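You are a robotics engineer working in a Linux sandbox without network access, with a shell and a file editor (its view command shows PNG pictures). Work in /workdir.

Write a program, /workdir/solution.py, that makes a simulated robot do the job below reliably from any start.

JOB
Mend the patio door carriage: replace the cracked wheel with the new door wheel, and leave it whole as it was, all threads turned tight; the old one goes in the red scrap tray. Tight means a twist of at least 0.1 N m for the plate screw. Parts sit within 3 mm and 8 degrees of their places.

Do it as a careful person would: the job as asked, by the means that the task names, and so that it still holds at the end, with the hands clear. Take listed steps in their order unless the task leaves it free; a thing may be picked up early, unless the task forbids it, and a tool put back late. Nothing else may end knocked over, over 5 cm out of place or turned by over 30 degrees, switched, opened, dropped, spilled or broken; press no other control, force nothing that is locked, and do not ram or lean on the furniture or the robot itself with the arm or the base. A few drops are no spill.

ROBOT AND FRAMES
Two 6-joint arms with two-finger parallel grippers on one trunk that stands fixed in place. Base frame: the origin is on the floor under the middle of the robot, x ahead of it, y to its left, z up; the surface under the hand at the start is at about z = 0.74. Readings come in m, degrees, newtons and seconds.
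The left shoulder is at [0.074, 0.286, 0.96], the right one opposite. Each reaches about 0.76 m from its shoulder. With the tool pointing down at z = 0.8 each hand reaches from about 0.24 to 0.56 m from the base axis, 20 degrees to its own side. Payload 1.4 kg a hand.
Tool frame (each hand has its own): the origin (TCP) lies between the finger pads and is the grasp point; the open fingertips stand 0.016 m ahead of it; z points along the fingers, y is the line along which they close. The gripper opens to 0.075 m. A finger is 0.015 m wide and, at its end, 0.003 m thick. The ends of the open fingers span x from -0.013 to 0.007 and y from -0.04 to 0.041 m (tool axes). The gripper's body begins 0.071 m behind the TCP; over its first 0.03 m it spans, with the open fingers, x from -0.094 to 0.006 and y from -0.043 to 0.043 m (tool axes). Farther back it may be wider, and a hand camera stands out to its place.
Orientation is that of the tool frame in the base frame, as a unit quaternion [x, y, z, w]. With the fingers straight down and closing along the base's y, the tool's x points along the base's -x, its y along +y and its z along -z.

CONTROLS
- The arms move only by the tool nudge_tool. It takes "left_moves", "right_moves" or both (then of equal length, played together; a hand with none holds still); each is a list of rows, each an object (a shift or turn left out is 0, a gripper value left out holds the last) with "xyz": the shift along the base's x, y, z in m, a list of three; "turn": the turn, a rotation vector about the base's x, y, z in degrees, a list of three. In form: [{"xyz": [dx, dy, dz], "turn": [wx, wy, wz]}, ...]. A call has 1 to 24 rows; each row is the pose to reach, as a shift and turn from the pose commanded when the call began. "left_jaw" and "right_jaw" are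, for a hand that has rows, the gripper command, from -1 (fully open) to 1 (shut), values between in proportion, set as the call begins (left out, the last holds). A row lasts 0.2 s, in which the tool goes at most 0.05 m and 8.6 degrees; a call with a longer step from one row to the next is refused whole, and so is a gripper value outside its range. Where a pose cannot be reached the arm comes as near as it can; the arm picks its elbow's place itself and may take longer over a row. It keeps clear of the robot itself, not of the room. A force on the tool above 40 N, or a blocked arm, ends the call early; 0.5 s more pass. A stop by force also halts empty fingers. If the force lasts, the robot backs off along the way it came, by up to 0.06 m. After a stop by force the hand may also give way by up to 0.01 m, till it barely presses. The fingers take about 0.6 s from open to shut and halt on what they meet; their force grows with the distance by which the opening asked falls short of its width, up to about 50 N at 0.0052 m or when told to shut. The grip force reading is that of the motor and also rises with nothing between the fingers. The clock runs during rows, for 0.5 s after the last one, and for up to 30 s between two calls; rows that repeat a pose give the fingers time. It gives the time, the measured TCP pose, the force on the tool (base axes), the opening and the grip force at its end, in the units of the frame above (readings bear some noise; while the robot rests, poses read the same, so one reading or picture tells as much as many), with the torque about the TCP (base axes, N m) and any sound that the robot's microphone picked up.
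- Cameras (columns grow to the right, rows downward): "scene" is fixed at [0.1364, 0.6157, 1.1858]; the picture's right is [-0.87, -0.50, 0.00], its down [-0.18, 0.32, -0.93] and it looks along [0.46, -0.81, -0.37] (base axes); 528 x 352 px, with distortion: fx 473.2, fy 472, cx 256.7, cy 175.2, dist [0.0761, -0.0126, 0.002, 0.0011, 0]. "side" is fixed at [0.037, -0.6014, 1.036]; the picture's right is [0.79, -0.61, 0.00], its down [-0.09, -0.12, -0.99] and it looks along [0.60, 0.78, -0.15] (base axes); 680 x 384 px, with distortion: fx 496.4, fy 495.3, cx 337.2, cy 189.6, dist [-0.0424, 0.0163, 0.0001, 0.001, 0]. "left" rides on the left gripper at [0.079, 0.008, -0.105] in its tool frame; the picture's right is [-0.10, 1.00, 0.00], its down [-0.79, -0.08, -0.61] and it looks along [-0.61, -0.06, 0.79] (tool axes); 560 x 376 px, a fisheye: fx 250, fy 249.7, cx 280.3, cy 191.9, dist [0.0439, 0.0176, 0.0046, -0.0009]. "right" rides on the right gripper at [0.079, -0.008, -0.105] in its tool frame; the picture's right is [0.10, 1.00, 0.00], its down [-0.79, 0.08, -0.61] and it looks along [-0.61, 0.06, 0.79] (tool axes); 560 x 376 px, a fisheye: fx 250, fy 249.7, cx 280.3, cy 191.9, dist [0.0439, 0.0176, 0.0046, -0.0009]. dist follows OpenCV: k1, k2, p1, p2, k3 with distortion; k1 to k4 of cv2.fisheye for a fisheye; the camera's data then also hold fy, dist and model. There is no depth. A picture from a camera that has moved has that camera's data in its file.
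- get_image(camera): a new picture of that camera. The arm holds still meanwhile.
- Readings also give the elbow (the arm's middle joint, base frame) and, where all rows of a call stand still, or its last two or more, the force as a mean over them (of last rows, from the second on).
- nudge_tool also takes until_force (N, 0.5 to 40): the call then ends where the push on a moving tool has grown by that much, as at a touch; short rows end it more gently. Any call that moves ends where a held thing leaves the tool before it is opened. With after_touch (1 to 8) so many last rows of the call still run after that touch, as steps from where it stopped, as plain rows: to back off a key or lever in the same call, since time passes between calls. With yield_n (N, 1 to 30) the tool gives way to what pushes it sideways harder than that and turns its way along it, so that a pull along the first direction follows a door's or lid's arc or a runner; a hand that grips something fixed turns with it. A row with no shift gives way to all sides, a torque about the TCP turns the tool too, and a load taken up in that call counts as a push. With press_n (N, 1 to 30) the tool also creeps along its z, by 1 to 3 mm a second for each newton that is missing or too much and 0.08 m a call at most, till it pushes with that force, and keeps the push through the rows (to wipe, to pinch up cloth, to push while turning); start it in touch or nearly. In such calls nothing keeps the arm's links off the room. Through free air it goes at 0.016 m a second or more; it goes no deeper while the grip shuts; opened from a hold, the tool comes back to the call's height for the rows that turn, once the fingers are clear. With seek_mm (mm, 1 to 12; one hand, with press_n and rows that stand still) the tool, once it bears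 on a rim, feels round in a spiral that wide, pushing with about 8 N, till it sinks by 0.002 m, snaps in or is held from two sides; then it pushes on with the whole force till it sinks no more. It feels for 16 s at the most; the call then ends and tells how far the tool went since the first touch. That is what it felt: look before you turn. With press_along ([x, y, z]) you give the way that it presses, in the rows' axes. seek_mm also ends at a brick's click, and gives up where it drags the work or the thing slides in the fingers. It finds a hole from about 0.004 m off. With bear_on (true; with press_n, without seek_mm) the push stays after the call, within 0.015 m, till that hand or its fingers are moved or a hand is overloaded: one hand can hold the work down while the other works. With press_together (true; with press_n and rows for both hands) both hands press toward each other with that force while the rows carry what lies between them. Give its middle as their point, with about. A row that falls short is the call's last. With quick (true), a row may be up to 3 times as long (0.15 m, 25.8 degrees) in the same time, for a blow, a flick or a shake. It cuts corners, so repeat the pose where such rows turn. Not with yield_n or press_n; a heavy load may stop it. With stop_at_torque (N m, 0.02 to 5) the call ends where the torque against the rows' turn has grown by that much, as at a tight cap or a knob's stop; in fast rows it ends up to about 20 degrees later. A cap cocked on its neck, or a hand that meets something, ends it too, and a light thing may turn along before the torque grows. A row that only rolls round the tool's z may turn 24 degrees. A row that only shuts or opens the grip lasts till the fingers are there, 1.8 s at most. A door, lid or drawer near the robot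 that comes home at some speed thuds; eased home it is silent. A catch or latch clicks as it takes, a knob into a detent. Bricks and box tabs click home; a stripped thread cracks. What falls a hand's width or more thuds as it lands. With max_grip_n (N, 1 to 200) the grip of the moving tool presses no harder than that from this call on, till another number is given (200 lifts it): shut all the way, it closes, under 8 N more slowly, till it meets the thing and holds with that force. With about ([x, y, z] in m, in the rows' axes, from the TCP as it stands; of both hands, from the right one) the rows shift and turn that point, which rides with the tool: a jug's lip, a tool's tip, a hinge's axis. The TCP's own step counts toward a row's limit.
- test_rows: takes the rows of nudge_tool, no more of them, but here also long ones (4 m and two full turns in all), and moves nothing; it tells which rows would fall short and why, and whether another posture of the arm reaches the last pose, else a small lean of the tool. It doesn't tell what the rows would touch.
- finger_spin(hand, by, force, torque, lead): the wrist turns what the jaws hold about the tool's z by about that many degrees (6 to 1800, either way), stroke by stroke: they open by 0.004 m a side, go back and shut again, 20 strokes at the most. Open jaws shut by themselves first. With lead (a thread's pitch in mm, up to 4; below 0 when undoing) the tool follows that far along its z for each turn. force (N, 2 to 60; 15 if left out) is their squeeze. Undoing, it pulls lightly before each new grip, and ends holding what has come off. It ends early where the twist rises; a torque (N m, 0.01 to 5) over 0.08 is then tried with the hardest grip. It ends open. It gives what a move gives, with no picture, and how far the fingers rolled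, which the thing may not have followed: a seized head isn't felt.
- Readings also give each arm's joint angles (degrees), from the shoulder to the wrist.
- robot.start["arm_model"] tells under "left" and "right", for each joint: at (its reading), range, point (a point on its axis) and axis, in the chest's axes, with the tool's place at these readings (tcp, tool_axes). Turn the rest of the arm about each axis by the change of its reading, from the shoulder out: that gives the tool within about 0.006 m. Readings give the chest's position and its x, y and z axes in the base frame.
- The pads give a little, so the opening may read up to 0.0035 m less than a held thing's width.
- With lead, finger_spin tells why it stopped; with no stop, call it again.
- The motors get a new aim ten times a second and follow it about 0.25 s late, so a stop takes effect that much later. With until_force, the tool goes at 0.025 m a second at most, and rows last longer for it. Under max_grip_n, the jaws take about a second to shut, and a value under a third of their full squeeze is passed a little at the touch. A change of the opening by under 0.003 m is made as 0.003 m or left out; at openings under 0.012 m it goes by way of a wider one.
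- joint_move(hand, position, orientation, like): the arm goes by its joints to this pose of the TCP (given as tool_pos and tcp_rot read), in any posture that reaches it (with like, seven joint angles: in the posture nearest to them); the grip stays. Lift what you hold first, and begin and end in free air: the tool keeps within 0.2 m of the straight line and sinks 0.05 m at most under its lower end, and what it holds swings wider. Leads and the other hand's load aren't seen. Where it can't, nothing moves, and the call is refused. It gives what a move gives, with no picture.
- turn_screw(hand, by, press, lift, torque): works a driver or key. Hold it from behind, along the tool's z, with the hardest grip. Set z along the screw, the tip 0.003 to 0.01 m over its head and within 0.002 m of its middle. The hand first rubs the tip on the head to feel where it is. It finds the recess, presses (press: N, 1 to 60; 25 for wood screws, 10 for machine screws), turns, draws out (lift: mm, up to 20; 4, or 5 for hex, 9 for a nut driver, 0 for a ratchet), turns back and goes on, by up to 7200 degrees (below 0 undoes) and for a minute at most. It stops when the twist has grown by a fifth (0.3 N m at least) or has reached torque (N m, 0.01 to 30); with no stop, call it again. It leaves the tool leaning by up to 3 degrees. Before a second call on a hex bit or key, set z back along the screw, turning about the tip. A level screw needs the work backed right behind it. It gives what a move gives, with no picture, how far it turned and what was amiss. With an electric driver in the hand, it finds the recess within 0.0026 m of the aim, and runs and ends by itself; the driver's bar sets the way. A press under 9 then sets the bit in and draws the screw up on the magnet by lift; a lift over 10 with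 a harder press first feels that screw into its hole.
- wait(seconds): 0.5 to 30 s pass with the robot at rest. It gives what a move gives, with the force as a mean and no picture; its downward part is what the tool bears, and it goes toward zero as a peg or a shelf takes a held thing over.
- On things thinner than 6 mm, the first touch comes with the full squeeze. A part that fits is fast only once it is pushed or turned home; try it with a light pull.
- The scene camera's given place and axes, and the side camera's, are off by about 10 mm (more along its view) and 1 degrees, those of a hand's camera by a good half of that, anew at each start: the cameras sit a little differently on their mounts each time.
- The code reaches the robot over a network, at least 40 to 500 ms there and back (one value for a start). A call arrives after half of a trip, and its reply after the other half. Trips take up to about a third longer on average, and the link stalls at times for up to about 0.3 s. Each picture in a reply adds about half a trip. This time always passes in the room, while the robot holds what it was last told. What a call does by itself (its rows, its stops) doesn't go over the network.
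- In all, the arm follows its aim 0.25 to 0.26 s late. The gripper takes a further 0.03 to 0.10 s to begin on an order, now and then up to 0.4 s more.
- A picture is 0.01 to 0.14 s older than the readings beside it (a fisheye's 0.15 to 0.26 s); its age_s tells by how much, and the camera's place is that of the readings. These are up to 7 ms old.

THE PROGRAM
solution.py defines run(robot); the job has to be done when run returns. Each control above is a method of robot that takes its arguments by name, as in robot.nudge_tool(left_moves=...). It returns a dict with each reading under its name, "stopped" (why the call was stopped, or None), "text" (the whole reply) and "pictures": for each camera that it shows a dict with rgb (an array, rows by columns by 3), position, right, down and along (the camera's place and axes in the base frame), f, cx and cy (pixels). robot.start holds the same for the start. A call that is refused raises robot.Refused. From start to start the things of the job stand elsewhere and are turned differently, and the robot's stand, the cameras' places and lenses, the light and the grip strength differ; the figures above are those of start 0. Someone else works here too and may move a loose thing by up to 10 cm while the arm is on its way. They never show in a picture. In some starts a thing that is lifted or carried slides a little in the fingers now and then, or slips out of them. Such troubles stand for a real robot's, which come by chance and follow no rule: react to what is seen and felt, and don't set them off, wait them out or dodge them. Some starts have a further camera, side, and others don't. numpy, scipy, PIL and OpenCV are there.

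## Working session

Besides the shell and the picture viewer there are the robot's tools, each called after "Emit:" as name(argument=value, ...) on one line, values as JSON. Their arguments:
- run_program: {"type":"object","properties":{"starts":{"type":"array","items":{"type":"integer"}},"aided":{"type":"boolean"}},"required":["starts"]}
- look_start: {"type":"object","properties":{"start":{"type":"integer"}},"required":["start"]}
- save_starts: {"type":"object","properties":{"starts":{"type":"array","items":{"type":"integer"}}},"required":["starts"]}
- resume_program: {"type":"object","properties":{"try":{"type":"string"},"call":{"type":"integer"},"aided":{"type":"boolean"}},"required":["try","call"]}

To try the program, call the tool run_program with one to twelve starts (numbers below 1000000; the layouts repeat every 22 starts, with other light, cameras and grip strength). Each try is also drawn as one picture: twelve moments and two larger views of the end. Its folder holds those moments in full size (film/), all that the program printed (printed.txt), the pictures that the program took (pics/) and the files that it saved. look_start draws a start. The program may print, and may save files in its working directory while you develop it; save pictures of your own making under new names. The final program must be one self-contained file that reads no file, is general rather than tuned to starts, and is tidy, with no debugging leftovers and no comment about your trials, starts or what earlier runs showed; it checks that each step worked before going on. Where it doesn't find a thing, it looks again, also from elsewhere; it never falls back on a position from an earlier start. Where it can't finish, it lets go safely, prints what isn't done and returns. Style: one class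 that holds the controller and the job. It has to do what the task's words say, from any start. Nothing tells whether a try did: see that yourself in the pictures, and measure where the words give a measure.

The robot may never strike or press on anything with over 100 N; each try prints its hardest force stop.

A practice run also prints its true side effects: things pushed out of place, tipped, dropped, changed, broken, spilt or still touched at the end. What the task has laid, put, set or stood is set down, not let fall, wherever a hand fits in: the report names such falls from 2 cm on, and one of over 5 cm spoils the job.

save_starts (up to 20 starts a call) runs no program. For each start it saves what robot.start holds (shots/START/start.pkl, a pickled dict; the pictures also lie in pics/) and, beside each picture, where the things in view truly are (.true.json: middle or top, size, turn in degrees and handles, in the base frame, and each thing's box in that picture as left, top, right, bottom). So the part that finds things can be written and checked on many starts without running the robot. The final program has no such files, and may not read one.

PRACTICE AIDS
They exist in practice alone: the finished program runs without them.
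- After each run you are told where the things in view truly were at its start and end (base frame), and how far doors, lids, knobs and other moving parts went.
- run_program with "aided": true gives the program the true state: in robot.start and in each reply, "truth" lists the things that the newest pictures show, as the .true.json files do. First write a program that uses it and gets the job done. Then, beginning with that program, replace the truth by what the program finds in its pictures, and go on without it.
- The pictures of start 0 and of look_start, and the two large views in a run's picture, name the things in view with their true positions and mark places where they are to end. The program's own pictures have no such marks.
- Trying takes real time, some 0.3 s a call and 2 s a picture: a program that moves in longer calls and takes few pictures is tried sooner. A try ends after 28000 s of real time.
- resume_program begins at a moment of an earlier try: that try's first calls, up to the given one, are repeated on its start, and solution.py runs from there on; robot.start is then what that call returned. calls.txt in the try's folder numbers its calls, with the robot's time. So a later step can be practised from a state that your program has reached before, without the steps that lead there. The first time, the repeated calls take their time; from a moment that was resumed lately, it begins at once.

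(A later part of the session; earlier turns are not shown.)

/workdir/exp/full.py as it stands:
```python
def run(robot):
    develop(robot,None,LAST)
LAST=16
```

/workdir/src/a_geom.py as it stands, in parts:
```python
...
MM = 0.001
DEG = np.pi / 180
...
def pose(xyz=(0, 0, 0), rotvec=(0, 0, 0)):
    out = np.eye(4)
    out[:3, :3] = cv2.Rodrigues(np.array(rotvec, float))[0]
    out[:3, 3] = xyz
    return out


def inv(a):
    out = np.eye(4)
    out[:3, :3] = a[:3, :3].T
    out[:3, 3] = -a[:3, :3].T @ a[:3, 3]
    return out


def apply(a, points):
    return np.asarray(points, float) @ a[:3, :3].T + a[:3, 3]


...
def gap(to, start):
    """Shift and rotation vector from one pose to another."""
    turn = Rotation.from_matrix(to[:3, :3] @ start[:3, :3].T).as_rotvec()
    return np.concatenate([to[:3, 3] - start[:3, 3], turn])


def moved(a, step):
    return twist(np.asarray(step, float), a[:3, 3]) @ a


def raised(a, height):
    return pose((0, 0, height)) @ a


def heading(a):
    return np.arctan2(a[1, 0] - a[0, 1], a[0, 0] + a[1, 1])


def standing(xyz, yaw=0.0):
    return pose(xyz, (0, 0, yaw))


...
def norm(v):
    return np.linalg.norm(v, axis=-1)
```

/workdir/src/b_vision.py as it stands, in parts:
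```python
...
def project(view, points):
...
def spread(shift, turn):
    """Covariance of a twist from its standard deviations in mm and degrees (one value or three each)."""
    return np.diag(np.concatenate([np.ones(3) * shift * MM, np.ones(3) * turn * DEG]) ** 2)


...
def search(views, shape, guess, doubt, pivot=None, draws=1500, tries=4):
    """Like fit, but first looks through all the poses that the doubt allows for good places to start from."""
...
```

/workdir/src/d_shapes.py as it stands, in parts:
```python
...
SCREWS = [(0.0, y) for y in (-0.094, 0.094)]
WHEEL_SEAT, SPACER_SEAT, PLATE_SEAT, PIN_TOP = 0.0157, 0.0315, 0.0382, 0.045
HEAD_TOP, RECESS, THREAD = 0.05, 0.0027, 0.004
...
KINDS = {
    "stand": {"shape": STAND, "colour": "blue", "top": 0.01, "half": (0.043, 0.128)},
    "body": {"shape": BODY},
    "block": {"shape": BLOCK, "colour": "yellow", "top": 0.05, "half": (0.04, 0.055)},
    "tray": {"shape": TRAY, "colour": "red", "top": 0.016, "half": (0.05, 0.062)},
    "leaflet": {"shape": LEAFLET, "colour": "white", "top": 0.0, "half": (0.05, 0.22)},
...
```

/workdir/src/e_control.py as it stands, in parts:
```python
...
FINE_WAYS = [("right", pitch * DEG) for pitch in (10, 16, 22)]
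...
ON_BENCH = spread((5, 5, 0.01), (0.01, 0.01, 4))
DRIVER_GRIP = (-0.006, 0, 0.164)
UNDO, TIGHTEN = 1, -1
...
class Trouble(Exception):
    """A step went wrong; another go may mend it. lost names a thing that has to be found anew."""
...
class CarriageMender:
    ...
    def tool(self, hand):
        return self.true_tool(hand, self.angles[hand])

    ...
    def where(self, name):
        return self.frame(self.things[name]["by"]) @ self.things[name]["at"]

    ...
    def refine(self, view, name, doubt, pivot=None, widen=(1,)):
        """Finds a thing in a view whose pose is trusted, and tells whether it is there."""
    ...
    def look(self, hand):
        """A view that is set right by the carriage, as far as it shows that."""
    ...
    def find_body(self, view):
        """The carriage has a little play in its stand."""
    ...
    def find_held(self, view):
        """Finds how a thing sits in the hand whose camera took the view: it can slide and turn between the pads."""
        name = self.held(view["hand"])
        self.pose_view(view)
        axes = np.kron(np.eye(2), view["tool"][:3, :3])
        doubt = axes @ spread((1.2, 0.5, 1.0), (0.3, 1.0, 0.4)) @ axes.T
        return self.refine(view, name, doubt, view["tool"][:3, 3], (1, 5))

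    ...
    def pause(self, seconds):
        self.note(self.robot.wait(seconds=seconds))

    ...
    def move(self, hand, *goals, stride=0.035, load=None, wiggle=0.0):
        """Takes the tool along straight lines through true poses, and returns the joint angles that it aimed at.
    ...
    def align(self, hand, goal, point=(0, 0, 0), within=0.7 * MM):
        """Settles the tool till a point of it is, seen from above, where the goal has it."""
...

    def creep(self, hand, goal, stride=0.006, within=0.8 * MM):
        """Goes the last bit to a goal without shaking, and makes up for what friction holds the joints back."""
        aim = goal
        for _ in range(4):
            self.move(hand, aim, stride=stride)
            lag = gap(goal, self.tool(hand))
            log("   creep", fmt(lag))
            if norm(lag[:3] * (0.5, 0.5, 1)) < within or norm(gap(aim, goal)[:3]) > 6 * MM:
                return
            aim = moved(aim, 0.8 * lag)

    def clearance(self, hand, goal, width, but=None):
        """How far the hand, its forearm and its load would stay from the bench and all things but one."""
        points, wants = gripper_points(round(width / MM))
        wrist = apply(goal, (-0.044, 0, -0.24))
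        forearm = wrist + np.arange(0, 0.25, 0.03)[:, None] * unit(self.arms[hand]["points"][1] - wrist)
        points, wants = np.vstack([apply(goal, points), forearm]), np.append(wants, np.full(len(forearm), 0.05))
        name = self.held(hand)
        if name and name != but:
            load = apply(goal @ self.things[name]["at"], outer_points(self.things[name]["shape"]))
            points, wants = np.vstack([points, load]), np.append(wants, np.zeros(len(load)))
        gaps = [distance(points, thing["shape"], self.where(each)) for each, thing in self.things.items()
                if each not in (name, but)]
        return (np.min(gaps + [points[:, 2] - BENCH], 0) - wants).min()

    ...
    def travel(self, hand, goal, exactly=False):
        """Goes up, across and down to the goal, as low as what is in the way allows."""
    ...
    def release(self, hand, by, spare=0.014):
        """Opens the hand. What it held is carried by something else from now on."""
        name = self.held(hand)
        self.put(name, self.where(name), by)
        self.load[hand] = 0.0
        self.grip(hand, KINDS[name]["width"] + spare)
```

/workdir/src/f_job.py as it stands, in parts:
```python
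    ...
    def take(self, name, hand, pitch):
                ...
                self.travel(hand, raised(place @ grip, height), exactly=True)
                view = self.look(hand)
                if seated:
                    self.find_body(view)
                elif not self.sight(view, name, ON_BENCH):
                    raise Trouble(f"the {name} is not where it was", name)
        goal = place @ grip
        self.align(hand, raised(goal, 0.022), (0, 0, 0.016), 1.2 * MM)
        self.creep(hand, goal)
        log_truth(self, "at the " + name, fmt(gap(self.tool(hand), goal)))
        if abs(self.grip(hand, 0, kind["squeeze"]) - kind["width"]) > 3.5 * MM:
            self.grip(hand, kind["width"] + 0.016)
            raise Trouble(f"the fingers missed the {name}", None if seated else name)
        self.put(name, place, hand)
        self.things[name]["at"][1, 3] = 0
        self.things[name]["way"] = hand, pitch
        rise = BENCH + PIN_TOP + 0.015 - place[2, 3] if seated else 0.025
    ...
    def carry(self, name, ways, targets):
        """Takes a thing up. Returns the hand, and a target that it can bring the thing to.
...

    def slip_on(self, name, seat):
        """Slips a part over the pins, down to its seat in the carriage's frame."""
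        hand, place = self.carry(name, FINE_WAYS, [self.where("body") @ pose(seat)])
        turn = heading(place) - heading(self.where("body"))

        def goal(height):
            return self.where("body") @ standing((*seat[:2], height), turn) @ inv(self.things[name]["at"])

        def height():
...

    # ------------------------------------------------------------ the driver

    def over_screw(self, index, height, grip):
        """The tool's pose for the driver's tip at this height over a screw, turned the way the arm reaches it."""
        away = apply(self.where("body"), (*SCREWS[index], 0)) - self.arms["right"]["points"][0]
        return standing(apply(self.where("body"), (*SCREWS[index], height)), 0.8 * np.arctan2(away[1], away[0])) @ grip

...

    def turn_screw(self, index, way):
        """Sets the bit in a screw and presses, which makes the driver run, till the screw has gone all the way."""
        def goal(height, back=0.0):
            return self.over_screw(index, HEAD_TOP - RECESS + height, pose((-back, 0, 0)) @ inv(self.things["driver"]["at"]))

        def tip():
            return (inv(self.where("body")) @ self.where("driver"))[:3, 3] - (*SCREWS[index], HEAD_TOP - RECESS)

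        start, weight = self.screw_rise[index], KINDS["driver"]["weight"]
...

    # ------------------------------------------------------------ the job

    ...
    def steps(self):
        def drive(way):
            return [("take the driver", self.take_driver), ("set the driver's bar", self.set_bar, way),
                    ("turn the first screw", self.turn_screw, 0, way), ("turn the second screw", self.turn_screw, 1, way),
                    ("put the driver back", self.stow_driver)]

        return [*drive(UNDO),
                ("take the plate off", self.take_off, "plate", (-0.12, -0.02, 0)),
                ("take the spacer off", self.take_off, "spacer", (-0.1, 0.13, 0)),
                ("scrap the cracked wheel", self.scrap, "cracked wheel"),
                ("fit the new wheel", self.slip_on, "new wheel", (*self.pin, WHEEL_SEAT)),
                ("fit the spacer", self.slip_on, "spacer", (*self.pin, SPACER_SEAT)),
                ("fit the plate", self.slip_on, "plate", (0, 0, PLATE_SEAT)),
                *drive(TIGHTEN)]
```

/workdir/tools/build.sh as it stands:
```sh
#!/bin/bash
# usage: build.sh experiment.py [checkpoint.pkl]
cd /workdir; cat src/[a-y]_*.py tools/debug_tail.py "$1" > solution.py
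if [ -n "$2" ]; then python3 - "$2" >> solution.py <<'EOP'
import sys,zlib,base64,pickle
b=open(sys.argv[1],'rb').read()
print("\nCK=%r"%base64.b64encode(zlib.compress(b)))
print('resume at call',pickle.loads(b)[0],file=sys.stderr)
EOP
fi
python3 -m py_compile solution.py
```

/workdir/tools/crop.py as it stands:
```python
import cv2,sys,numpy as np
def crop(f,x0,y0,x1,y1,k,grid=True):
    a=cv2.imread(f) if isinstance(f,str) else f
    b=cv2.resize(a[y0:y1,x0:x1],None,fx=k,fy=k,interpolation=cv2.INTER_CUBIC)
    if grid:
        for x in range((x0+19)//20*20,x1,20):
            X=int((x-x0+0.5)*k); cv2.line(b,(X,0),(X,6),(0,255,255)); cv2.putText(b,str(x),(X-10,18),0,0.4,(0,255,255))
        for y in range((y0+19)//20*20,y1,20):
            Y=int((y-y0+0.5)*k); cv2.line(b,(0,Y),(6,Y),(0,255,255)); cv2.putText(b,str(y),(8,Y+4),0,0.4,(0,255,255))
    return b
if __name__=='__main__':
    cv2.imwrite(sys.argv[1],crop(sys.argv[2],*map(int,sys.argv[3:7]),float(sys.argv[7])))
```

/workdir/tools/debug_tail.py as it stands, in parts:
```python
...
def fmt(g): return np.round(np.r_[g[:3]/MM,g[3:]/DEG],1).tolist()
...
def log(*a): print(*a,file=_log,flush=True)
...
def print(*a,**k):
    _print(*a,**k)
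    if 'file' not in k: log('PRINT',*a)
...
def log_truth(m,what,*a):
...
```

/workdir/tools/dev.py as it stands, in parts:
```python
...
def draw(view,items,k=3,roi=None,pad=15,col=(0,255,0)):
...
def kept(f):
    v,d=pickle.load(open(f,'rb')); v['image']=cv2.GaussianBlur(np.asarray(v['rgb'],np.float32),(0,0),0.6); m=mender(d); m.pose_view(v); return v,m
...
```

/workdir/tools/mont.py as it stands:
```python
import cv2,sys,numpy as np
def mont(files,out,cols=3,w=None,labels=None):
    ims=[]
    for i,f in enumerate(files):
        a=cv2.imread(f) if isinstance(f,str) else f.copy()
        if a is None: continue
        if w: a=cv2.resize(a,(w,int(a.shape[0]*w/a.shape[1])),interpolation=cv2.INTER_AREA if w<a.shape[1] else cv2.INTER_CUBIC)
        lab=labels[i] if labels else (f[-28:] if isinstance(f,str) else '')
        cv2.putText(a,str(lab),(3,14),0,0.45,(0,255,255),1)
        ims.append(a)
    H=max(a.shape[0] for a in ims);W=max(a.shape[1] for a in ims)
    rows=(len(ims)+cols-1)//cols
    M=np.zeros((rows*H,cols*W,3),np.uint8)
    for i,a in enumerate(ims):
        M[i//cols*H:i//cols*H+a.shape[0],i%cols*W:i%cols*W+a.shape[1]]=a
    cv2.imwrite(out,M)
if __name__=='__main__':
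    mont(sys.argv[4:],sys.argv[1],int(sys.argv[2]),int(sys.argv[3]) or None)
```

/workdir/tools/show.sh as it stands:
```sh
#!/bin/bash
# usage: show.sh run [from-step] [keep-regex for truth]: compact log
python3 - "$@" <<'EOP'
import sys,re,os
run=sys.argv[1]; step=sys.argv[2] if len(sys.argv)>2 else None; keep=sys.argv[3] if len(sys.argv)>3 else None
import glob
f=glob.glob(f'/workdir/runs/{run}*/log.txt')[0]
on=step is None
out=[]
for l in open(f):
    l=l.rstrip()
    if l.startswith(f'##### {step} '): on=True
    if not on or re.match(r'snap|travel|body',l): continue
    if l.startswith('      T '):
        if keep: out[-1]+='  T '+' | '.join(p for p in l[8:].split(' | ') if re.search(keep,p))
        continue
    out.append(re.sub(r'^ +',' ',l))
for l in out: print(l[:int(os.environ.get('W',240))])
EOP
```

View /workdir/runs/024_start0/film.png

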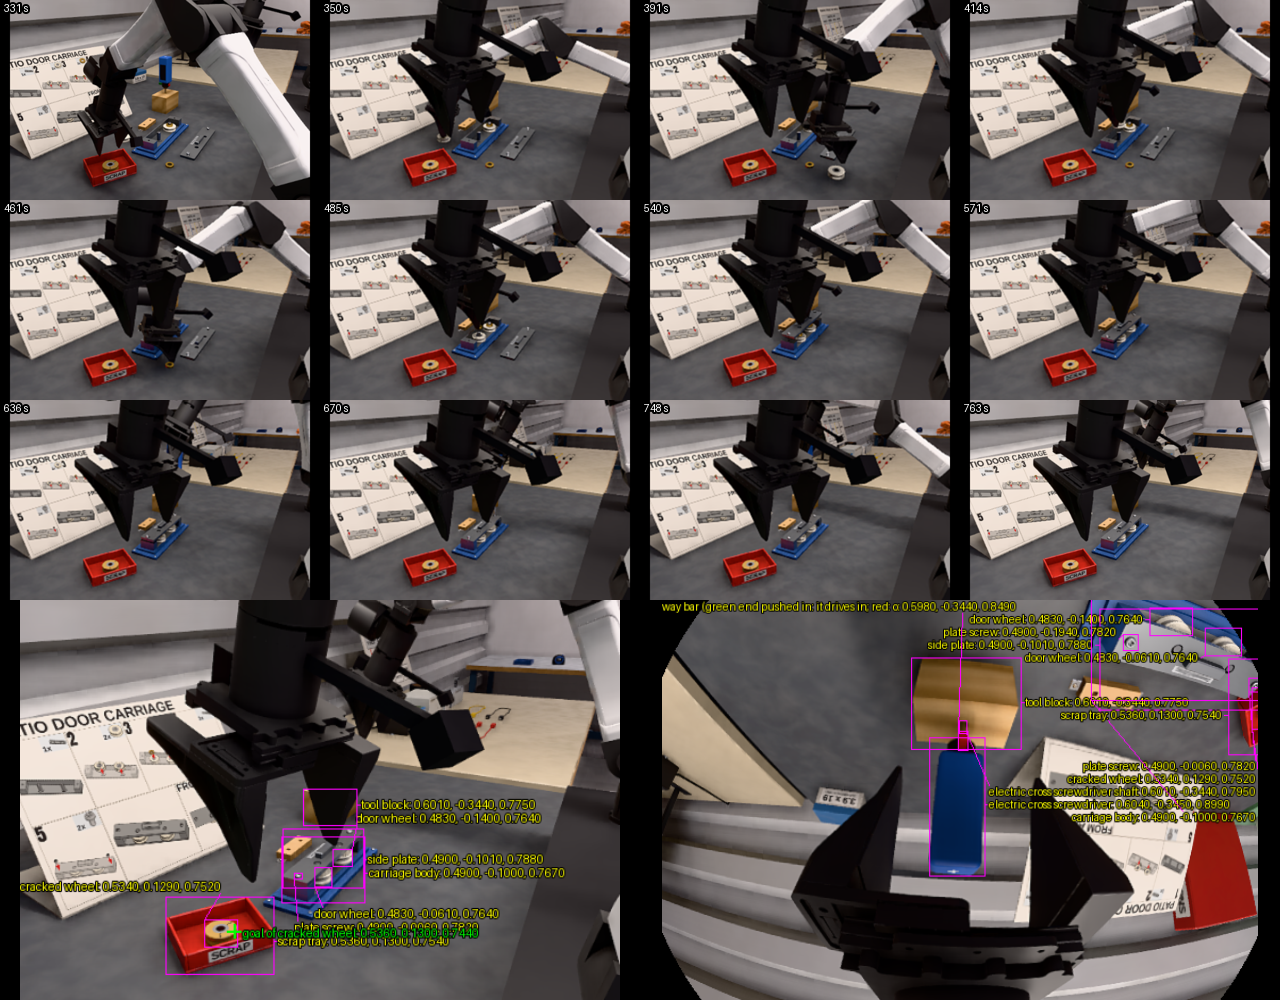

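```bash
cd /workdir; W=250 tools/show.sh 024 10 'plate|screw|body' | grep "^>>\|####" | awk '/running/{n++} n<2' | sed 's/  */ /g'; cat > /tmp/a.py <<'EOF'
exec(open('/workdir/tools/dev.py').read())
ims=[]
for f in ('v_240','v_249','v_276','v_278'):
    try: v,m=kept(f'/workdir/runs/024_start0/{f}.pkl')
    except Exception as e: print(e); continue
    u=project(v,apply(m.where('body'),[(0,y,0.04) for y in (-.13,0,.13)]))
    roi=(max(0,int(u[:,0].min()-10)),max(0,int(u[:,1].min()-50)),min(560,int(u[:,0].max()+10)),int(u[:,1].max()+40))
    ims.append(draw(v,[],k=900,roi=roi))
H=max(i.shape[0] for i in ims); W=max(i.shape[1] for i in ims)
ims=[cv2.copyMakeBorder(i,0,H-i.shape[0],0,W-i.shape[1],0) for i in ims]
while len(ims)<4: ims.append(ims[0]*0)
cv2.imwrite('/workdir/view/a.png',np.vstack([np.hstack(ims[:2]),np.hstack(ims[2:])]))
EOF
ls runs/024_start0 | grep v_2[34]; rm view/a.png; python3 /tmp/a.py
```

```text
##### 10 fit the plate
>> at the plate [-0.4, 0.9, -0.0, 0.1, -0.0, 0.0] T e plate [-119, -30, 9] 0 | e screw [-118, 65, 8] 0 | e screw [-118, -123, 8] 0 | ge body [0, 0, 27] 0
>> lifted plate [-2.3, -0.3, -1.9, -0.1, 0.1, 0.0] plate@[-121.9, -29.1, 23.5] T e plate [-122, -30, 32] 0 | e screw [-121, 65, 26] 0 | e screw [-121, -123, 26] 0 | ge body [0, 0, 27] 0
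>> over the pin 50.1 plate@[0.5, 0.3, 50.1] T e plate [1, -1, 60] 0 | e screw [2, 94, 54] 0 | e screw [2, -94, 54] 0 | ge body [0, 0, 27] 0
>> pushed 45.1 [1.7, 0.9, -0.6] plate@[3.4, 0.9, 45.1] T e plate [4, 0, 55] 1 | e screw [5, 95, 49] 1 | e screw [5, -93, 48] 1 | ge body [0, 0, 27] 0
>> pushed 44.7 [-0.3, -0.4, 0.6] plate@[3.1, 0.8, 44.7] T e plate [4, 0, 55] 1 | e screw [4, 95, 49] 1 | e screw [5, -93, 49] 1 | ge body [0, 0, 27] 0
>> pushed 44.7 [1.3, 0.5, 1.2] plate@[2.2, 0.7, 44.7] T e plate [2, 0, 55] 1 | e screw [3, 95, 49] 1 | e screw [4, -93, 48] 1 | ge body [0, 0, 27] 0
>> pushed 39.4 [-0.4, 1.0, 1.5] plate@[-0.7, -0.1, 39.4] T e plate [0, -1, 50] 1 | e screw [4, 97, 47] 2 | e screw [0, -94, 46] 0 | ge body [0, 0, 27] 0
>> pushed 39.4 [-0.4, 1.0, 1.5] plate@[-0.7, -0.1, 39.4] T e plate [0, -1, 50] 1 | e screw [4, 97, 47] 2 | e screw [0, -94, 46] 0 | ge body [0, 0, 27] 0
>> pushed 39.4 [-0.4, 1.0, 1.5] plate@[-0.7, -0.1, 39.4] T e plate [0, -1, 50] 1 | e screw [4, 97, 47] 2 | e screw [0, -94, 46] 0 | ge body [0, 0, 27] 0
>> seated plate [-0.2, -0.0, 2.5, 1.1, -0.4, -0.4] T e plate [0, -1, 50] 1 | e screw [4, 97, 47] 1 | e screw [0, -94, 46] 0 | ge body [0, 0, 27] 0
##### 11 take the driver
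>> lifted driver driver@[108.7, -244.2, 83.6] T e plate [0, -1, 50] 1 | e screw [4, 97, 47] 1 | e screw [0, -94, 46] 0 | ge body [0, 0, 27] 0
##### 12 set the driver's bar
>> at the bar driver@[-87.3, 126.9, 140.1] T e plate [0, -1, 50] 1 | e screw [4, 97, 47] 1 | e screw [0, -94, 46] 0 | ge body [0, 0, 27] 0
>> pinched 0.0508 driver@[-85.2, 127.1, 140.7] heard: click T e plate [0, -1, 50] 1 | e screw [4, 97, 47] 1 | e screw [0, -94, 46] 0 | ge body [0, 0, 27] 0
##### 13 turn the first screw
>> over the screw driver@[0.0, -93.8, 57.4] T e plate [0, -1, 50] 1 | e screw [4, 97, 47] 1 | e screw [0, -94, 46] 0 | ge body [0, 0, 27] 0
>> down driver@[0.4, -93.8, 53.1] T e plate [0, -1, 50] 1 | e screw [4, 97, 47] 1 | e screw [0, -94, 46] 0 | ge body [0, 0, 27] 0
>> set in driver@[-0.2, -93.2, 51.7] T e plate [0, -1, 50] 1 | e screw [4, 97, 47] 1 | e screw [0, -94, 46] 0 | ge body [0, 0, 27] 0
>> running [0.05, -0.07, -0.05] [1.6, 0.1, 7.2] driver@[0.6, -93.7, 49.4] T e plate [0, 0, 48] 0 | e screw [0, 94, 46] 0 | e screw [0, -94, 45] 0 | ge body [0, 0, 27] 0
v_232.pkl
v_234.pkl
v_238.pkl
v_249.pkl
[Errno 2] No such file or directory: '/workdir/runs/024_start0/v_240.pkl'
```

```bash
cd /workdir; sed -i "s/v_240/v_238/" /tmp/a.py; python3 /tmp/a.py
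```

```text
(no output)
```

View /workdir/view/a.png

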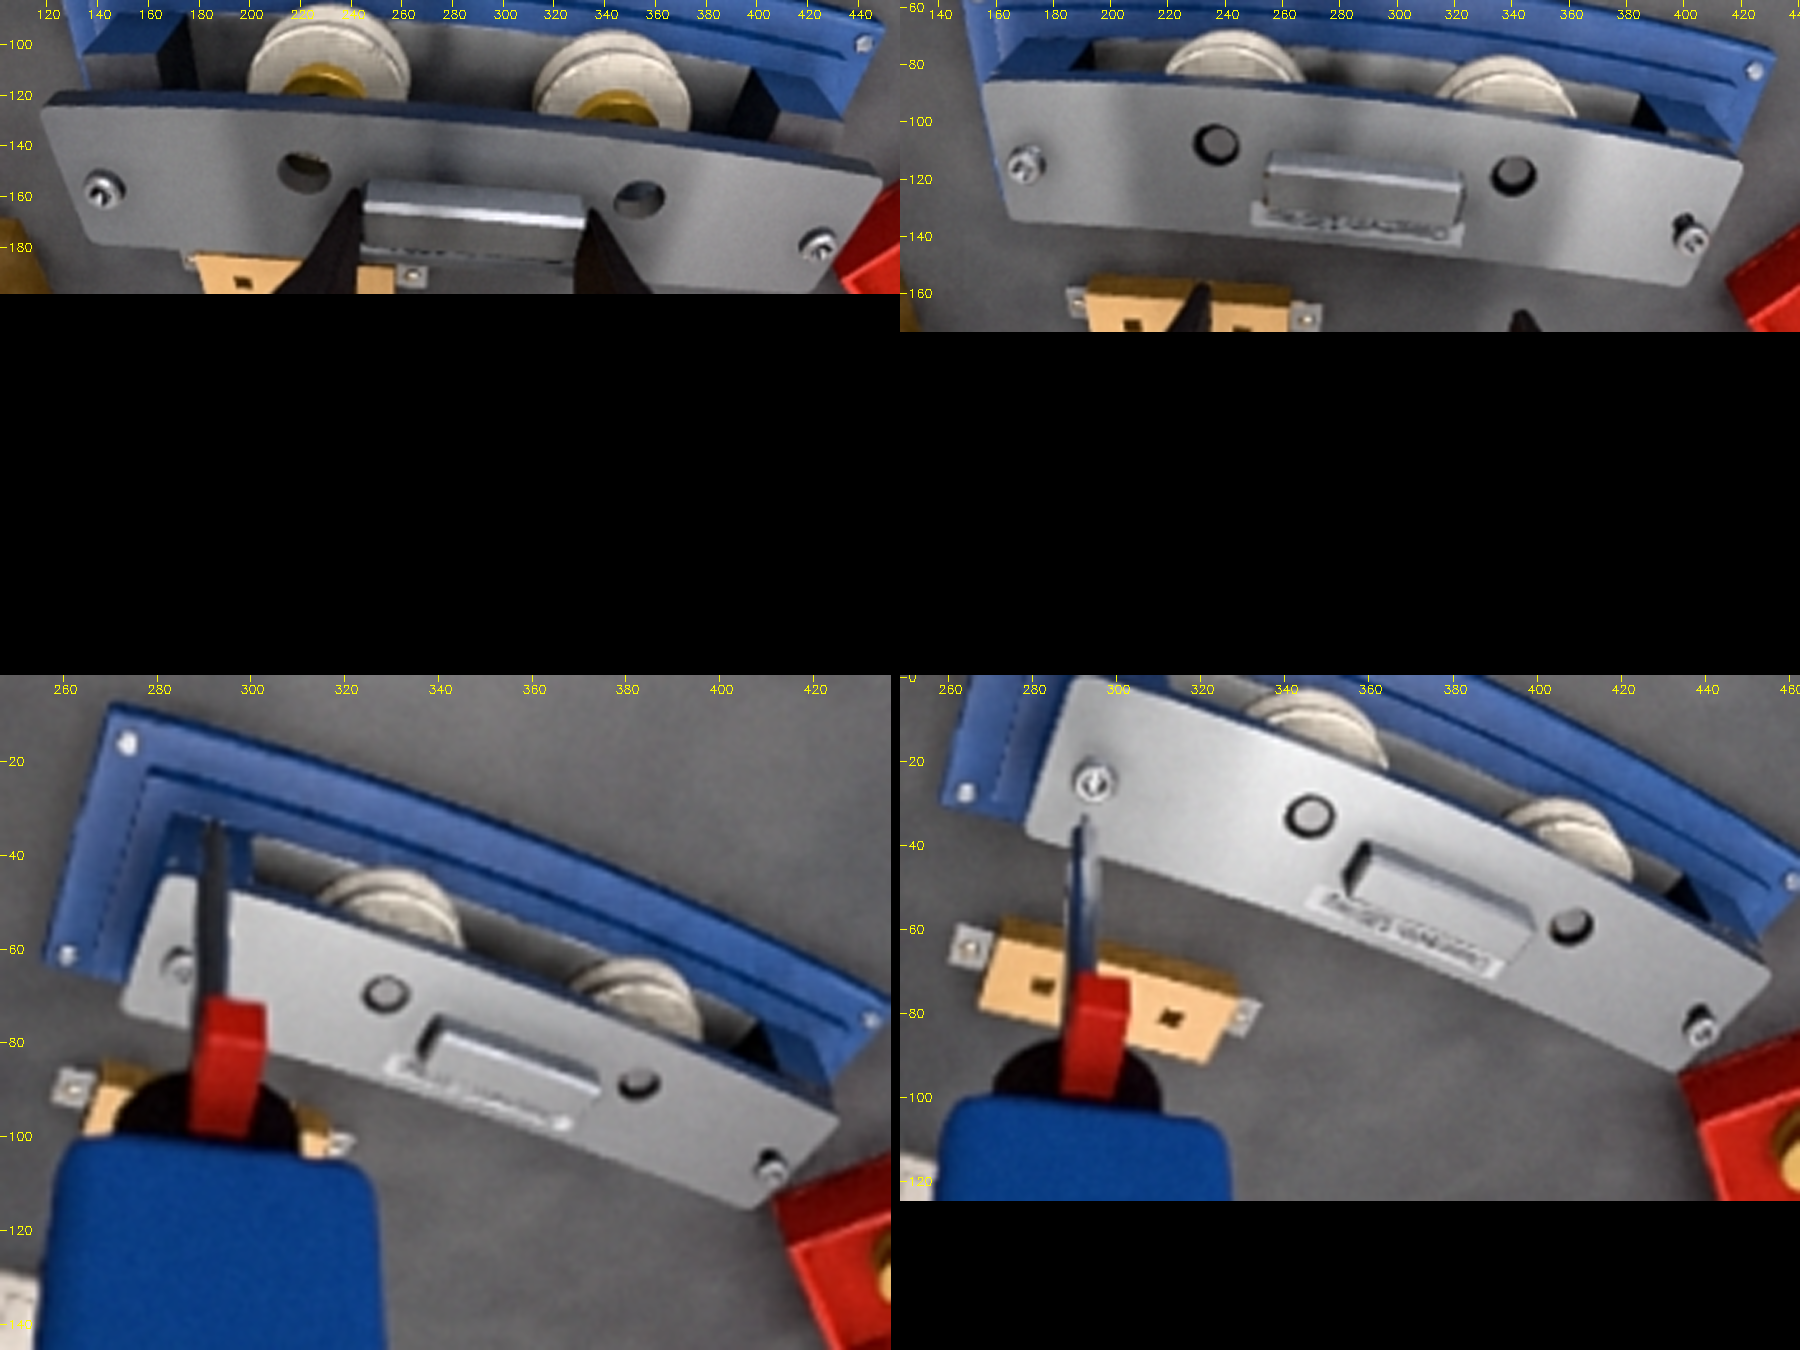

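```bash
cd /workdir; python3 - <<'EOF'
s=open('src/e_control.py').read()
a=s.index('    def creep(self'); b=s.index('    def clearance(self')
s=s[:a]+'''    def sink(self, hand, goal, stride=0.006):
        """Goes down to a goal without shaking, and makes up for what friction holds the joints back."""
        aim = goal
        for _ in range(3):
            self.move(hand, aim, stride=stride)
            lag = gap(goal, self.tool(hand))
            log("   sink", fmt(lag))
            if lag[2] > -MM or norm(gap(aim, goal)[:3]) > 6 * MM:
                return
            aim = moved(aim, 0.7 * lag)

'''+s[b:]
open('src/e_control.py','w').write(s)

s=open('src/f_job.py').read()
s=s.replace("self.creep(","self.sink(")
a=s.index('    def slip_on(self'); b=s.index('    # ------------------------------------------------------------ the driver')
s=s[:a]+'''    def slip_on(self, name, seat_height):
        """Slips a part over its pin, or the plate over both, and sees that it sits on its seat."""
        seat = pose((*((0, 0) if name == "plate" else self.pin), seat_height))
        hand, place = self.carry(name, FINE_WAYS, [self.where("body") @ seat])
        turn, weight = heading(place) - heading(self.where("body")), KINDS[name]["weight"]

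        def goal(height, aside=(0, 0)):
            return self.where("body") @ standing((*(seat[:2, 3] + aside), height), turn) @ inv(self.things[name]["at"])

        def height():
            return (inv(self.where("body")) @ self.where(name))[2, 3]

        self.travel(hand, goal(PIN_TOP + 0.022), exactly=True)
        for hover in (0.012, 0.005):
            view = self.look(hand)
            self.find_body(view)
            if not self.find_held(view):
                raise Trouble(f"the {name} can't be made out in the hand")
            self.align(hand, goal(PIN_TOP + hover), self.things[name]["at"][:3, 3], hover / 6)
        log_truth(self, "over the pin")
        for count, aside in enumerate(SEARCH):
            self.move(hand, goal(PIN_TOP - 0.003, aside), stride=0.003, load=weight - min(0.4 * count, 0.8), wiggle=0.6)
            log_truth(self, "seeking")
            if height() < PIN_TOP - 0.0025:
                break
        else:
            raise Trouble(f"the {name} doesn't find the pin")
        for push, wiggle in ((1.5, 0), (3, 0.3), (6, 0.4), (12, 0.4)):
            self.move(hand, goal(seat_height), stride=0.005, load=weight - push, wiggle=wiggle)
            log_truth(self, "pushed", self.state[hand + "_wrist_force"])
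            if height() < seat_height + 0.7 * MM:
                break
        if height() > seat_height + 2.5 * MM:
            raise Trouble(f"the {name} doesn't go down over the pin")
        self.move(hand, goal(seat_height), load=0.0)
        above = raised(goal(seat_height), 0.06)
        self.release(hand, "body", 0.012)
        self.things[name]["at"] = seat
        self.move(hand, above, stride=0.008)
        view = self.look(hand)
        self.find_body(view)
        seen = self.refine(view, name, spread(1.0, 1.0))
        miss = gap(self.things[name]["at"], seat)
        log_truth(self, "seated " + name, fmt(miss))
        if not seen or norm(miss[:3]) > 2 * MM:
            raise Trouble(f"the {name} doesn't sit on its seat", None if seen else name)
        self.things[name]["at"] = seat

'''+s[b:]

a=s.index('    def turn_screw(self'); b=s.index('    # ------------------------------------------------------------ the job')
s=s[:a]+'''    def bit_goal(self, index, height, back=0.0, turn=0.0):
        """The tool's pose for the bit at this height over where it sits in a tight screw."""
        grip = standing((-back, 0, 0), turn) @ inv(self.things["driver"]["at"])
        return self.over_screw(index, HEAD_TOP - RECESS + height, grip)

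    def bit(self, index):
        """How far the bit is from where it sits in a tight screw."""
        return (inv(self.where("body")) @ self.where("driver"))[:3, 3] - (*SCREWS[index], HEAD_TOP - RECESS)

    def set_bit(self, index):
        """Sets the bit lightly in a screw's recess."""
        rise = self.screw_rise[index]
        for back, height in ((0.06, 0.028), (0.0, 0.015)):
            self.travel("right", self.bit_goal(index, rise + height, back), exactly=True)
            view = self.look("right")
            self.find_body(view)
            if not self.find_held(view):
                raise Trouble("the driver can't be made out in the hand")
        self.align("right", self.bit_goal(index, rise + 0.0065), self.things["driver"]["at"][:3, 3], 0.8 * MM)
        log_truth(self, "over the screw")
        self.move("right", self.bit_goal(index, rise - 0.0005), stride=0.003)
        log_truth(self, "down")
        self.move("right", self.bit_goal(index, rise), load=KINDS["driver"]["weight"] - 2.5)
        log_truth(self, "set in")
        if norm(self.bit(index)[:2]) > 2.7 * MM:
            raise Trouble("the bit missed the recess")

    def draw_bit(self, index, way):
        """Takes the bit out of a screw. After tightening it is wedged till the twist is taken off it."""
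        height = self.bit(index)[2]
        for turn in (4, 2, 6, 0, 8) if way == TIGHTEN else (0,):
            self.move("right", self.bit_goal(index, height, turn=turn * DEG), load=KINDS["driver"]["weight"] - 1)
            self.move("right", self.bit_goal(index, height + 0.008, turn=turn * DEG), stride=0.004,
                      load=KINDS["driver"]["weight"], wiggle=0.5 if way == TIGHTEN else 0)
            log_truth(self, "drawn", turn, self.state["right_torque"], self.state["right_wrist_force"])
            if self.bit(index)[2] > height + 0.004:
                break
        self.move("right", self.bit_goal(index, height + 0.028), stride=0.008)

    def turn_screw(self, index, way):
        """Presses on a screw, which makes the driver run, till the screw is out of its thread or the clutch trips."""
        self.set_bit(index)
        self.move("right", self.bit_goal(index, THREAD / 2), load=KINDS["driver"]["weight"] - 14)
        track, tripped, steady = [], False, False
        while len(track) < 20 and not tripped and not steady:
            track.append(self.bit(index))
            log_truth(self, "running", self.state["right_torque"], self.state["right_wrist_force"])
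            tripped = way == TIGHTEN and "click" in self.state["text"]
            steady = len(track) > 5 and np.ptp(track[-4 if way == UNDO else -6:], axis=0).max() < 0.6 * MM
            if norm((track[-1] - track[0])[:2]) > 2.5 * MM:
                break
            self.pause(0.5)
        twist_held = self.state["right_torque"][2]
        self.move("right", self.bit_goal(index, track[-1][2] + 0.001), load=KINDS["driver"]["weight"] - 2)
        end, gone = self.bit(index), track[-1][2] - track[0][2]
        log_truth(self, "eased", np.round(end / MM, 1), round(gone / MM, 1), tripped, steady, twist_held)
        self.draw_bit(index, way)
        log_truth(self, "off the screw")
        if way == UNDO and steady and max(gone, end[2]) > 1.8 * MM:
            self.screw_rise[index] = THREAD
        elif way == TIGHTEN and (tripped or twist_held > 0.15) and (gone < -1.8 * MM or end[2] < 1.2 * MM):
            self.screw_rise[index] = 0.0
        else:
            self.screw_rise[index] = np.clip(self.screw_rise[index] + gone, 0, THREAD)
            raise Trouble("the screw didn't go all the way")

'''+s[b:]
s=s.replace('"new wheel", (*self.pin, WHEEL_SEAT))','"new wheel", WHEEL_SEAT)').replace('"spacer", (*self.pin, SPACER_SEAT))','"spacer", SPACER_SEAT)').replace('"plate", (0, 0, PLATE_SEAT))','"plate", PLATE_SEAT)')
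open('src/f_job.py','w').write(s)
s=open('src/e_control.py').read()
s=s.replace('DRIVER_GRIP = (','''# Where a part that doesn't drop over its pin is tried in turn.
SEARCH = np.array([(0, 0), (0, 0), (-1.8, 0), (0, 1.8), (1.8, 0), (0, -1.8), (-2, -2), (-2, 2), (2, 2), (2, -2)]) * MM
DRIVER_GRIP = (''')
open('src/e_control.py','w').write(s)
EOF
tools/build.sh exp/full.py runs/024_start0/ck_10.pkl
```

```text
resume at call 221
```

Emit:
resume_program(try="runs/024_start0", call=221, aided=true)

```text
start 0: the program ran to its end; ended at 733 s after 101 calls; force stops 0; side effects: none; picture: runs/025_start0/film.png
truly, at the start (base frame, m): door wheel middle [0.6, -0.029, 0.748], turned 132.0 degrees; door wheel middle [0.484, -0.14, 0.764], turned -90.0 degrees; side plate middle [0.49, -0.1, 0.788], turned -90.0 degrees; plate screw middle [0.49, -0.006, 0.782], turned -90.0 degrees; plate screw middle [0.49, -0.194, 0.782], turned -90.0 degrees; cracked wheel middle [0.484, -0.06, 0.764], turned -90.0 degrees; red scrap tray top [0.536, 0.13, 0.744], turned -34.0 degrees; carriage body middle [0.49, -0.1, 0.767], turned -90.0 degrees; scrap tray middle [0.536, 0.13, 0.754], turned -124.0 degrees; electric cross screwdriver middle [0.6, -0.343, 0.899], turned -94.0 degrees; way bar (green end pushed in: it drives in; red: o middle [0.595, -0.343, 0.848], slid to 0.005 (shut -0.005, open 0.005); electric cross screwdriver shaft middle [0.6, -0.344, 0.795], turned to -0.0 degrees (shut 0.0, open 360.0); tool block middle [0.601, -0.344, 0.775], turned -94.0 degrees
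truly, at the end (base frame, m): door wheel middle [0.483, -0.06, 0.764], turned 117.0 degrees; spacer ring middle [0.483, -0.061, 0.775], turned -90.0 degrees; door wheel middle [0.483, -0.14, 0.764], turned -90.0 degrees; spacer ring middle [0.483, -0.14, 0.775], turned -90.0 degrees; side plate middle [0.49, -0.1, 0.788], turned -90.0 degrees; plate screw middle [0.49, -0.006, 0.782], turned -162.0 degrees; plate screw middle [0.49, -0.194, 0.782], turned -77.0 degrees; cracked wheel middle [0.534, 0.129, 0.752], turned -110.0 degrees; red scrap tray top [0.536, 0.13, 0.744], turned -34.0 degrees; electric cross screwdriver middle [0.604, -0.345, 0.899], turned -95.0 degrees; way bar (green end pushed in: it drives in; red: o middle [0.598, -0.344, 0.849], slid to 0.005 (shut -0.005, open 0.005); electric cross screwdriver shaft middle [0.601, -0.344, 0.795], turned to 4650.6 degrees (shut 0.0, open 360.0); tool block middle [0.601, -0.344, 0.775], turned -94.0 degrees; carriage body middle [0.49, -0.1, 0.767], turned -90.0 degrees; scrap tray middle [0.536, 0.13, 0.754], turned -124.0 degrees
truly, parts that move: way bar (green end pushed in: it drives in; red: o slides from -5 (shut) to 5 (open) mm: 5 at the start, -5 to 5 on the way, 5 at the end; electric cross screwdriver shaft turns from 0 (shut) to 360 (open) degrees: -0 at the start, -0 to 7732.3 on the way, 4650.6 at the end
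```

```bash
cd /workdir; W=220 tools/show.sh 025 10 'plate|screw|shaft' | grep "^>>\|####" | grep -v running | sed 's/  */ /g'
```

```text
##### 10 fit the plate
>> at the plate [-0.5, 0.1, 0.4, -0.1, -0.1, -0.1] T e plate [-119, -30, 9] 0 | e screw [-118, 65, 8] 0 | e screw [-118, -123, 8] 0 | r shaft [110, -244, 6] 7732.3
>> lifted plate [-2.5, -0.7, -2.6, -0.1, 0.2, -0.1] plate@[-121.0, -29.5, 23.1] T e plate [-121, -31, 32] 0 | e screw [-120, 64, 26] 0 | e screw [-120, -124, 26] 0 | r shaft [110, -244, 6] 7732.3
>> over the pin plate@[-0.1, -0.1, 48.0] T e plate [0, -1, 57] 0 | e screw [1, 94, 51] 0 | e screw [1, -94, 51] 0 | r shaft [110, -244, 6] 7732.3
>> seeking plate@[0.2, 0.3, 43.0] T e plate [0, 0, 52] 1 | e screw [4, 98, 47] 1 | e screw [0, -94, 46] 0 | r shaft [110, -244, 6] 7732.3
>> seeking plate@[-0.1, 0.2, 41.6] T e plate [0, 0, 51] 1 | e screw [4, 98, 47] 2 | e screw [0, -94, 46] 0 | r shaft [110, -244, 6] 7732.3
>> pushed [-0.1, -0.5, -2.0] plate@[-0.3, 0.8, 40.1] T e plate [0, 0, 50] 1 | e screw [4, 98, 47] 1 | e screw [0, -94, 46] 0 | r shaft [110, -244, 6] 7732.3
>> pushed [0.8, 1.5, 0.3] plate@[-0.3, -0.2, 39.8] T e plate [0, -1, 50] 1 | e screw [5, 97, 47] 1 | e screw [0, -94, 46] 0 | r shaft [110, -244, 6] 7732.3
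>> pushed [-0.5, 0.5, 3.8] plate@[-0.4, -1.1, 37.9] T e plate [-1, -1, 49] 1 | e screw [4, 97, 47] 1 | e screw [0, -94, 46] 0 | r shaft [110, -244, 6] 7732.3
>> seated plate [-0.4, 0.0, 0.8, -0.2, 0.1, -0.1] T e plate [-1, 0, 48] 0 | e screw [3, 97, 47] 0 | e screw [0, -94, 46] 0 | r shaft [110, -244, 6] 7732.3
##### 11 take the driver
>> lifted driver driver@[109.8, -243.7, 79.9] T e plate [-1, 0, 48] 0 | e screw [3, 97, 47] 0 | e screw [0, -94, 46] 0 | r shaft [101, -243, 73] 7732.3
##### 12 set the driver's bar
>> at the bar driver@[-87.2, 126.1, 140.9] T e plate [-1, 0, 48] 0 | e screw [3, 97, 47] 0 | e screw [0, -94, 46] 0 | r shaft [-88, 125, 142] 7732.3
>> pinched 0.0516 driver@[-83.6, 126.8, 141.5] heard: click stopped in row 1 (left hand): the held thing left the tool; the commanded pose is now the measured one T e plate [-1, 0, 48] 0 | e screw [3, 97, 47] 0 | e scr
##### 13 turn the first screw
>> over the screw driver@[0.1, -93.9, 58.0] T e plate [-1, 0, 48] 0 | e screw [3, 97, 47] 0 | e screw [0, -94, 46] 0 | r shaft [-1, -94, 58] 7732.3
>> down driver@[1.2, -92.8, 54.3] T e plate [-1, 0, 48] 0 | e screw [3, 97, 47] 0 | e screw [0, -94, 46] 0 | r shaft [0, -94, 55] 7732.3
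>> set in driver@[0.8, -93.5, 50.1] T e plate [-1, 0, 48] 0 | e screw [3, 97, 47] 0 | e screw [0, -94, 46] 0 | r shaft [-1, -94, 51] 7732.3
>> eased [ 1.2 -1.2 -0.8] -2.9 True False 0.26 driver@[1.2, -95.2, 46.5] T e plate [0, 0, 48] 0 | e screw [0, 94, 46] 0 | e screw [0, -94, 42] 0 | r shaft [-1, -94, 47] 6204.9
>> drawn 4 [0.02, 0.04, 0.0] [0.1, 0.1, -2.3] driver@[0.2, -94.9, 53.1] T e plate [0, 0, 48] 0 | e screw [0, 94, 46] 0 | e screw [0, -94, 42] 0 | r shaft [-1, -95, 53] 6204.9
>> off the screw driver@[-0.6, -95.5, 71.1] T e plate [0, 0, 48] 0 | e screw [0, 94, 46] 0 | e screw [0, -94, 42] 0 | r shaft [-1, -97, 71] 6204.9
##### 14 turn the second screw
>> over the screw driver@[-0.6, 94.5, 57.4] T e plate [0, 0, 48] 0 | e screw [0, 94, 46] 0 | e screw [0, -94, 42] 0 | r shaft [-2, 93, 58] 6204.9
>> down driver@[0.9, 94.4, 51.5] T e plate [0, 0, 48] 0 | e screw [0, 94, 46] 0 | e screw [0, -94, 42] 0 | r shaft [-1, 94, 52] 6204.9
>> set in driver@[0.7, 95.1, 50.5] T e plate [0, 0, 48] 0 | e screw [0, 94, 46] 0 | e screw [0, -94, 42] 0 | r shaft [0, 94, 51] 6204.9
>> eased [ 0.8 -0.1 -1.5] -3.7 True False 0.25 driver@[0.8, 93.9, 45.8] T e plate [0, 0, 48] 0 | e screw [0, 94, 42] 0 | e screw [0, -94, 42] 0 | r shaft [0, 94, 47] 4664.8
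>> drawn 4 [0.02, 0.02, 0.0] [1.7, 0.6, -3.2] driver@[-0.6, 94.0, 53.5] T e plate [0, 0, 48] 0 | e screw [0, 94, 42] 0 | e screw [0, -94, 42] 0 | r shaft [-1, 93, 54] 4664.8
>> off the screw driver@[1.0, 94.1, 78.3] T e plate [0, 0, 48] 0 | e screw [0, 94, 42] 0 | e screw [0, -94, 42] 0 | r shaft [1, 92, 79] 4664.8
##### 15 put the driver back
>> into the block [1.9, -0.1, -2.3, 0.0, 0.3, -0.0] driver@[112.1, -244.1, 55.7] T e plate [0, 0, 48] 0 | e screw [0, 94, 42] 0 | e screw [0, -94, 42] 0 | r shaft [110, -244, 56] 4664.8
>> stowed T e plate [0, 0, 48] 0 | e screw [0, 94, 42] 0 | e screw [0, -94, 42] 0 | r shaft [110, -244, 6] 4650.6
```

```bash
cd /workdir; tools/build.sh exp/full.py; cat > tools/sum.py <<'EOF'
import sys,re,glob
for r in sys.argv[1:]:
    for f in sorted(glob.glob(f'/workdir/runs/{r}*/log.txt')):
        L=open(f).read().split('\n'); step=''; out=[]; last=''
        for l in L:
            if l.startswith('#####'): step=l.split()[1]
            if l.startswith('=== checkpoint'): last=l[15:]
            if l.startswith('PRINT'): out.append(f'[{step}] '+l[6:].replace('Trying again: ','')[:90])
            if 'Unfinished' in l and ':' in l and 'raise' not in l or 'Error' in l: out.append('!! '+l[:150])
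            if 'stopped in' in l and 'play' in l or 'out of reach' in l and 'play' in l: out.append(f'[{step}] ~'+l.split('0.0')[0].split()[1]+' '+re.search(r'(stopped in|out of reach).*',l)[0][:60])
            if l.startswith('>> seated plate'): out.append('plate '+l[15:52])
            if l.startswith('      T ') and prev.startswith('>> seated plate'): out[-1]+=' '+' '.join(p[8:] for p in l[8:].split(' | ') if 'screw' in p)
            prev=l
        print(f.split('/')[-2],'last ck',last); 
        for o in out: print('    ',o)
EOF
```

```text
(no output)
```

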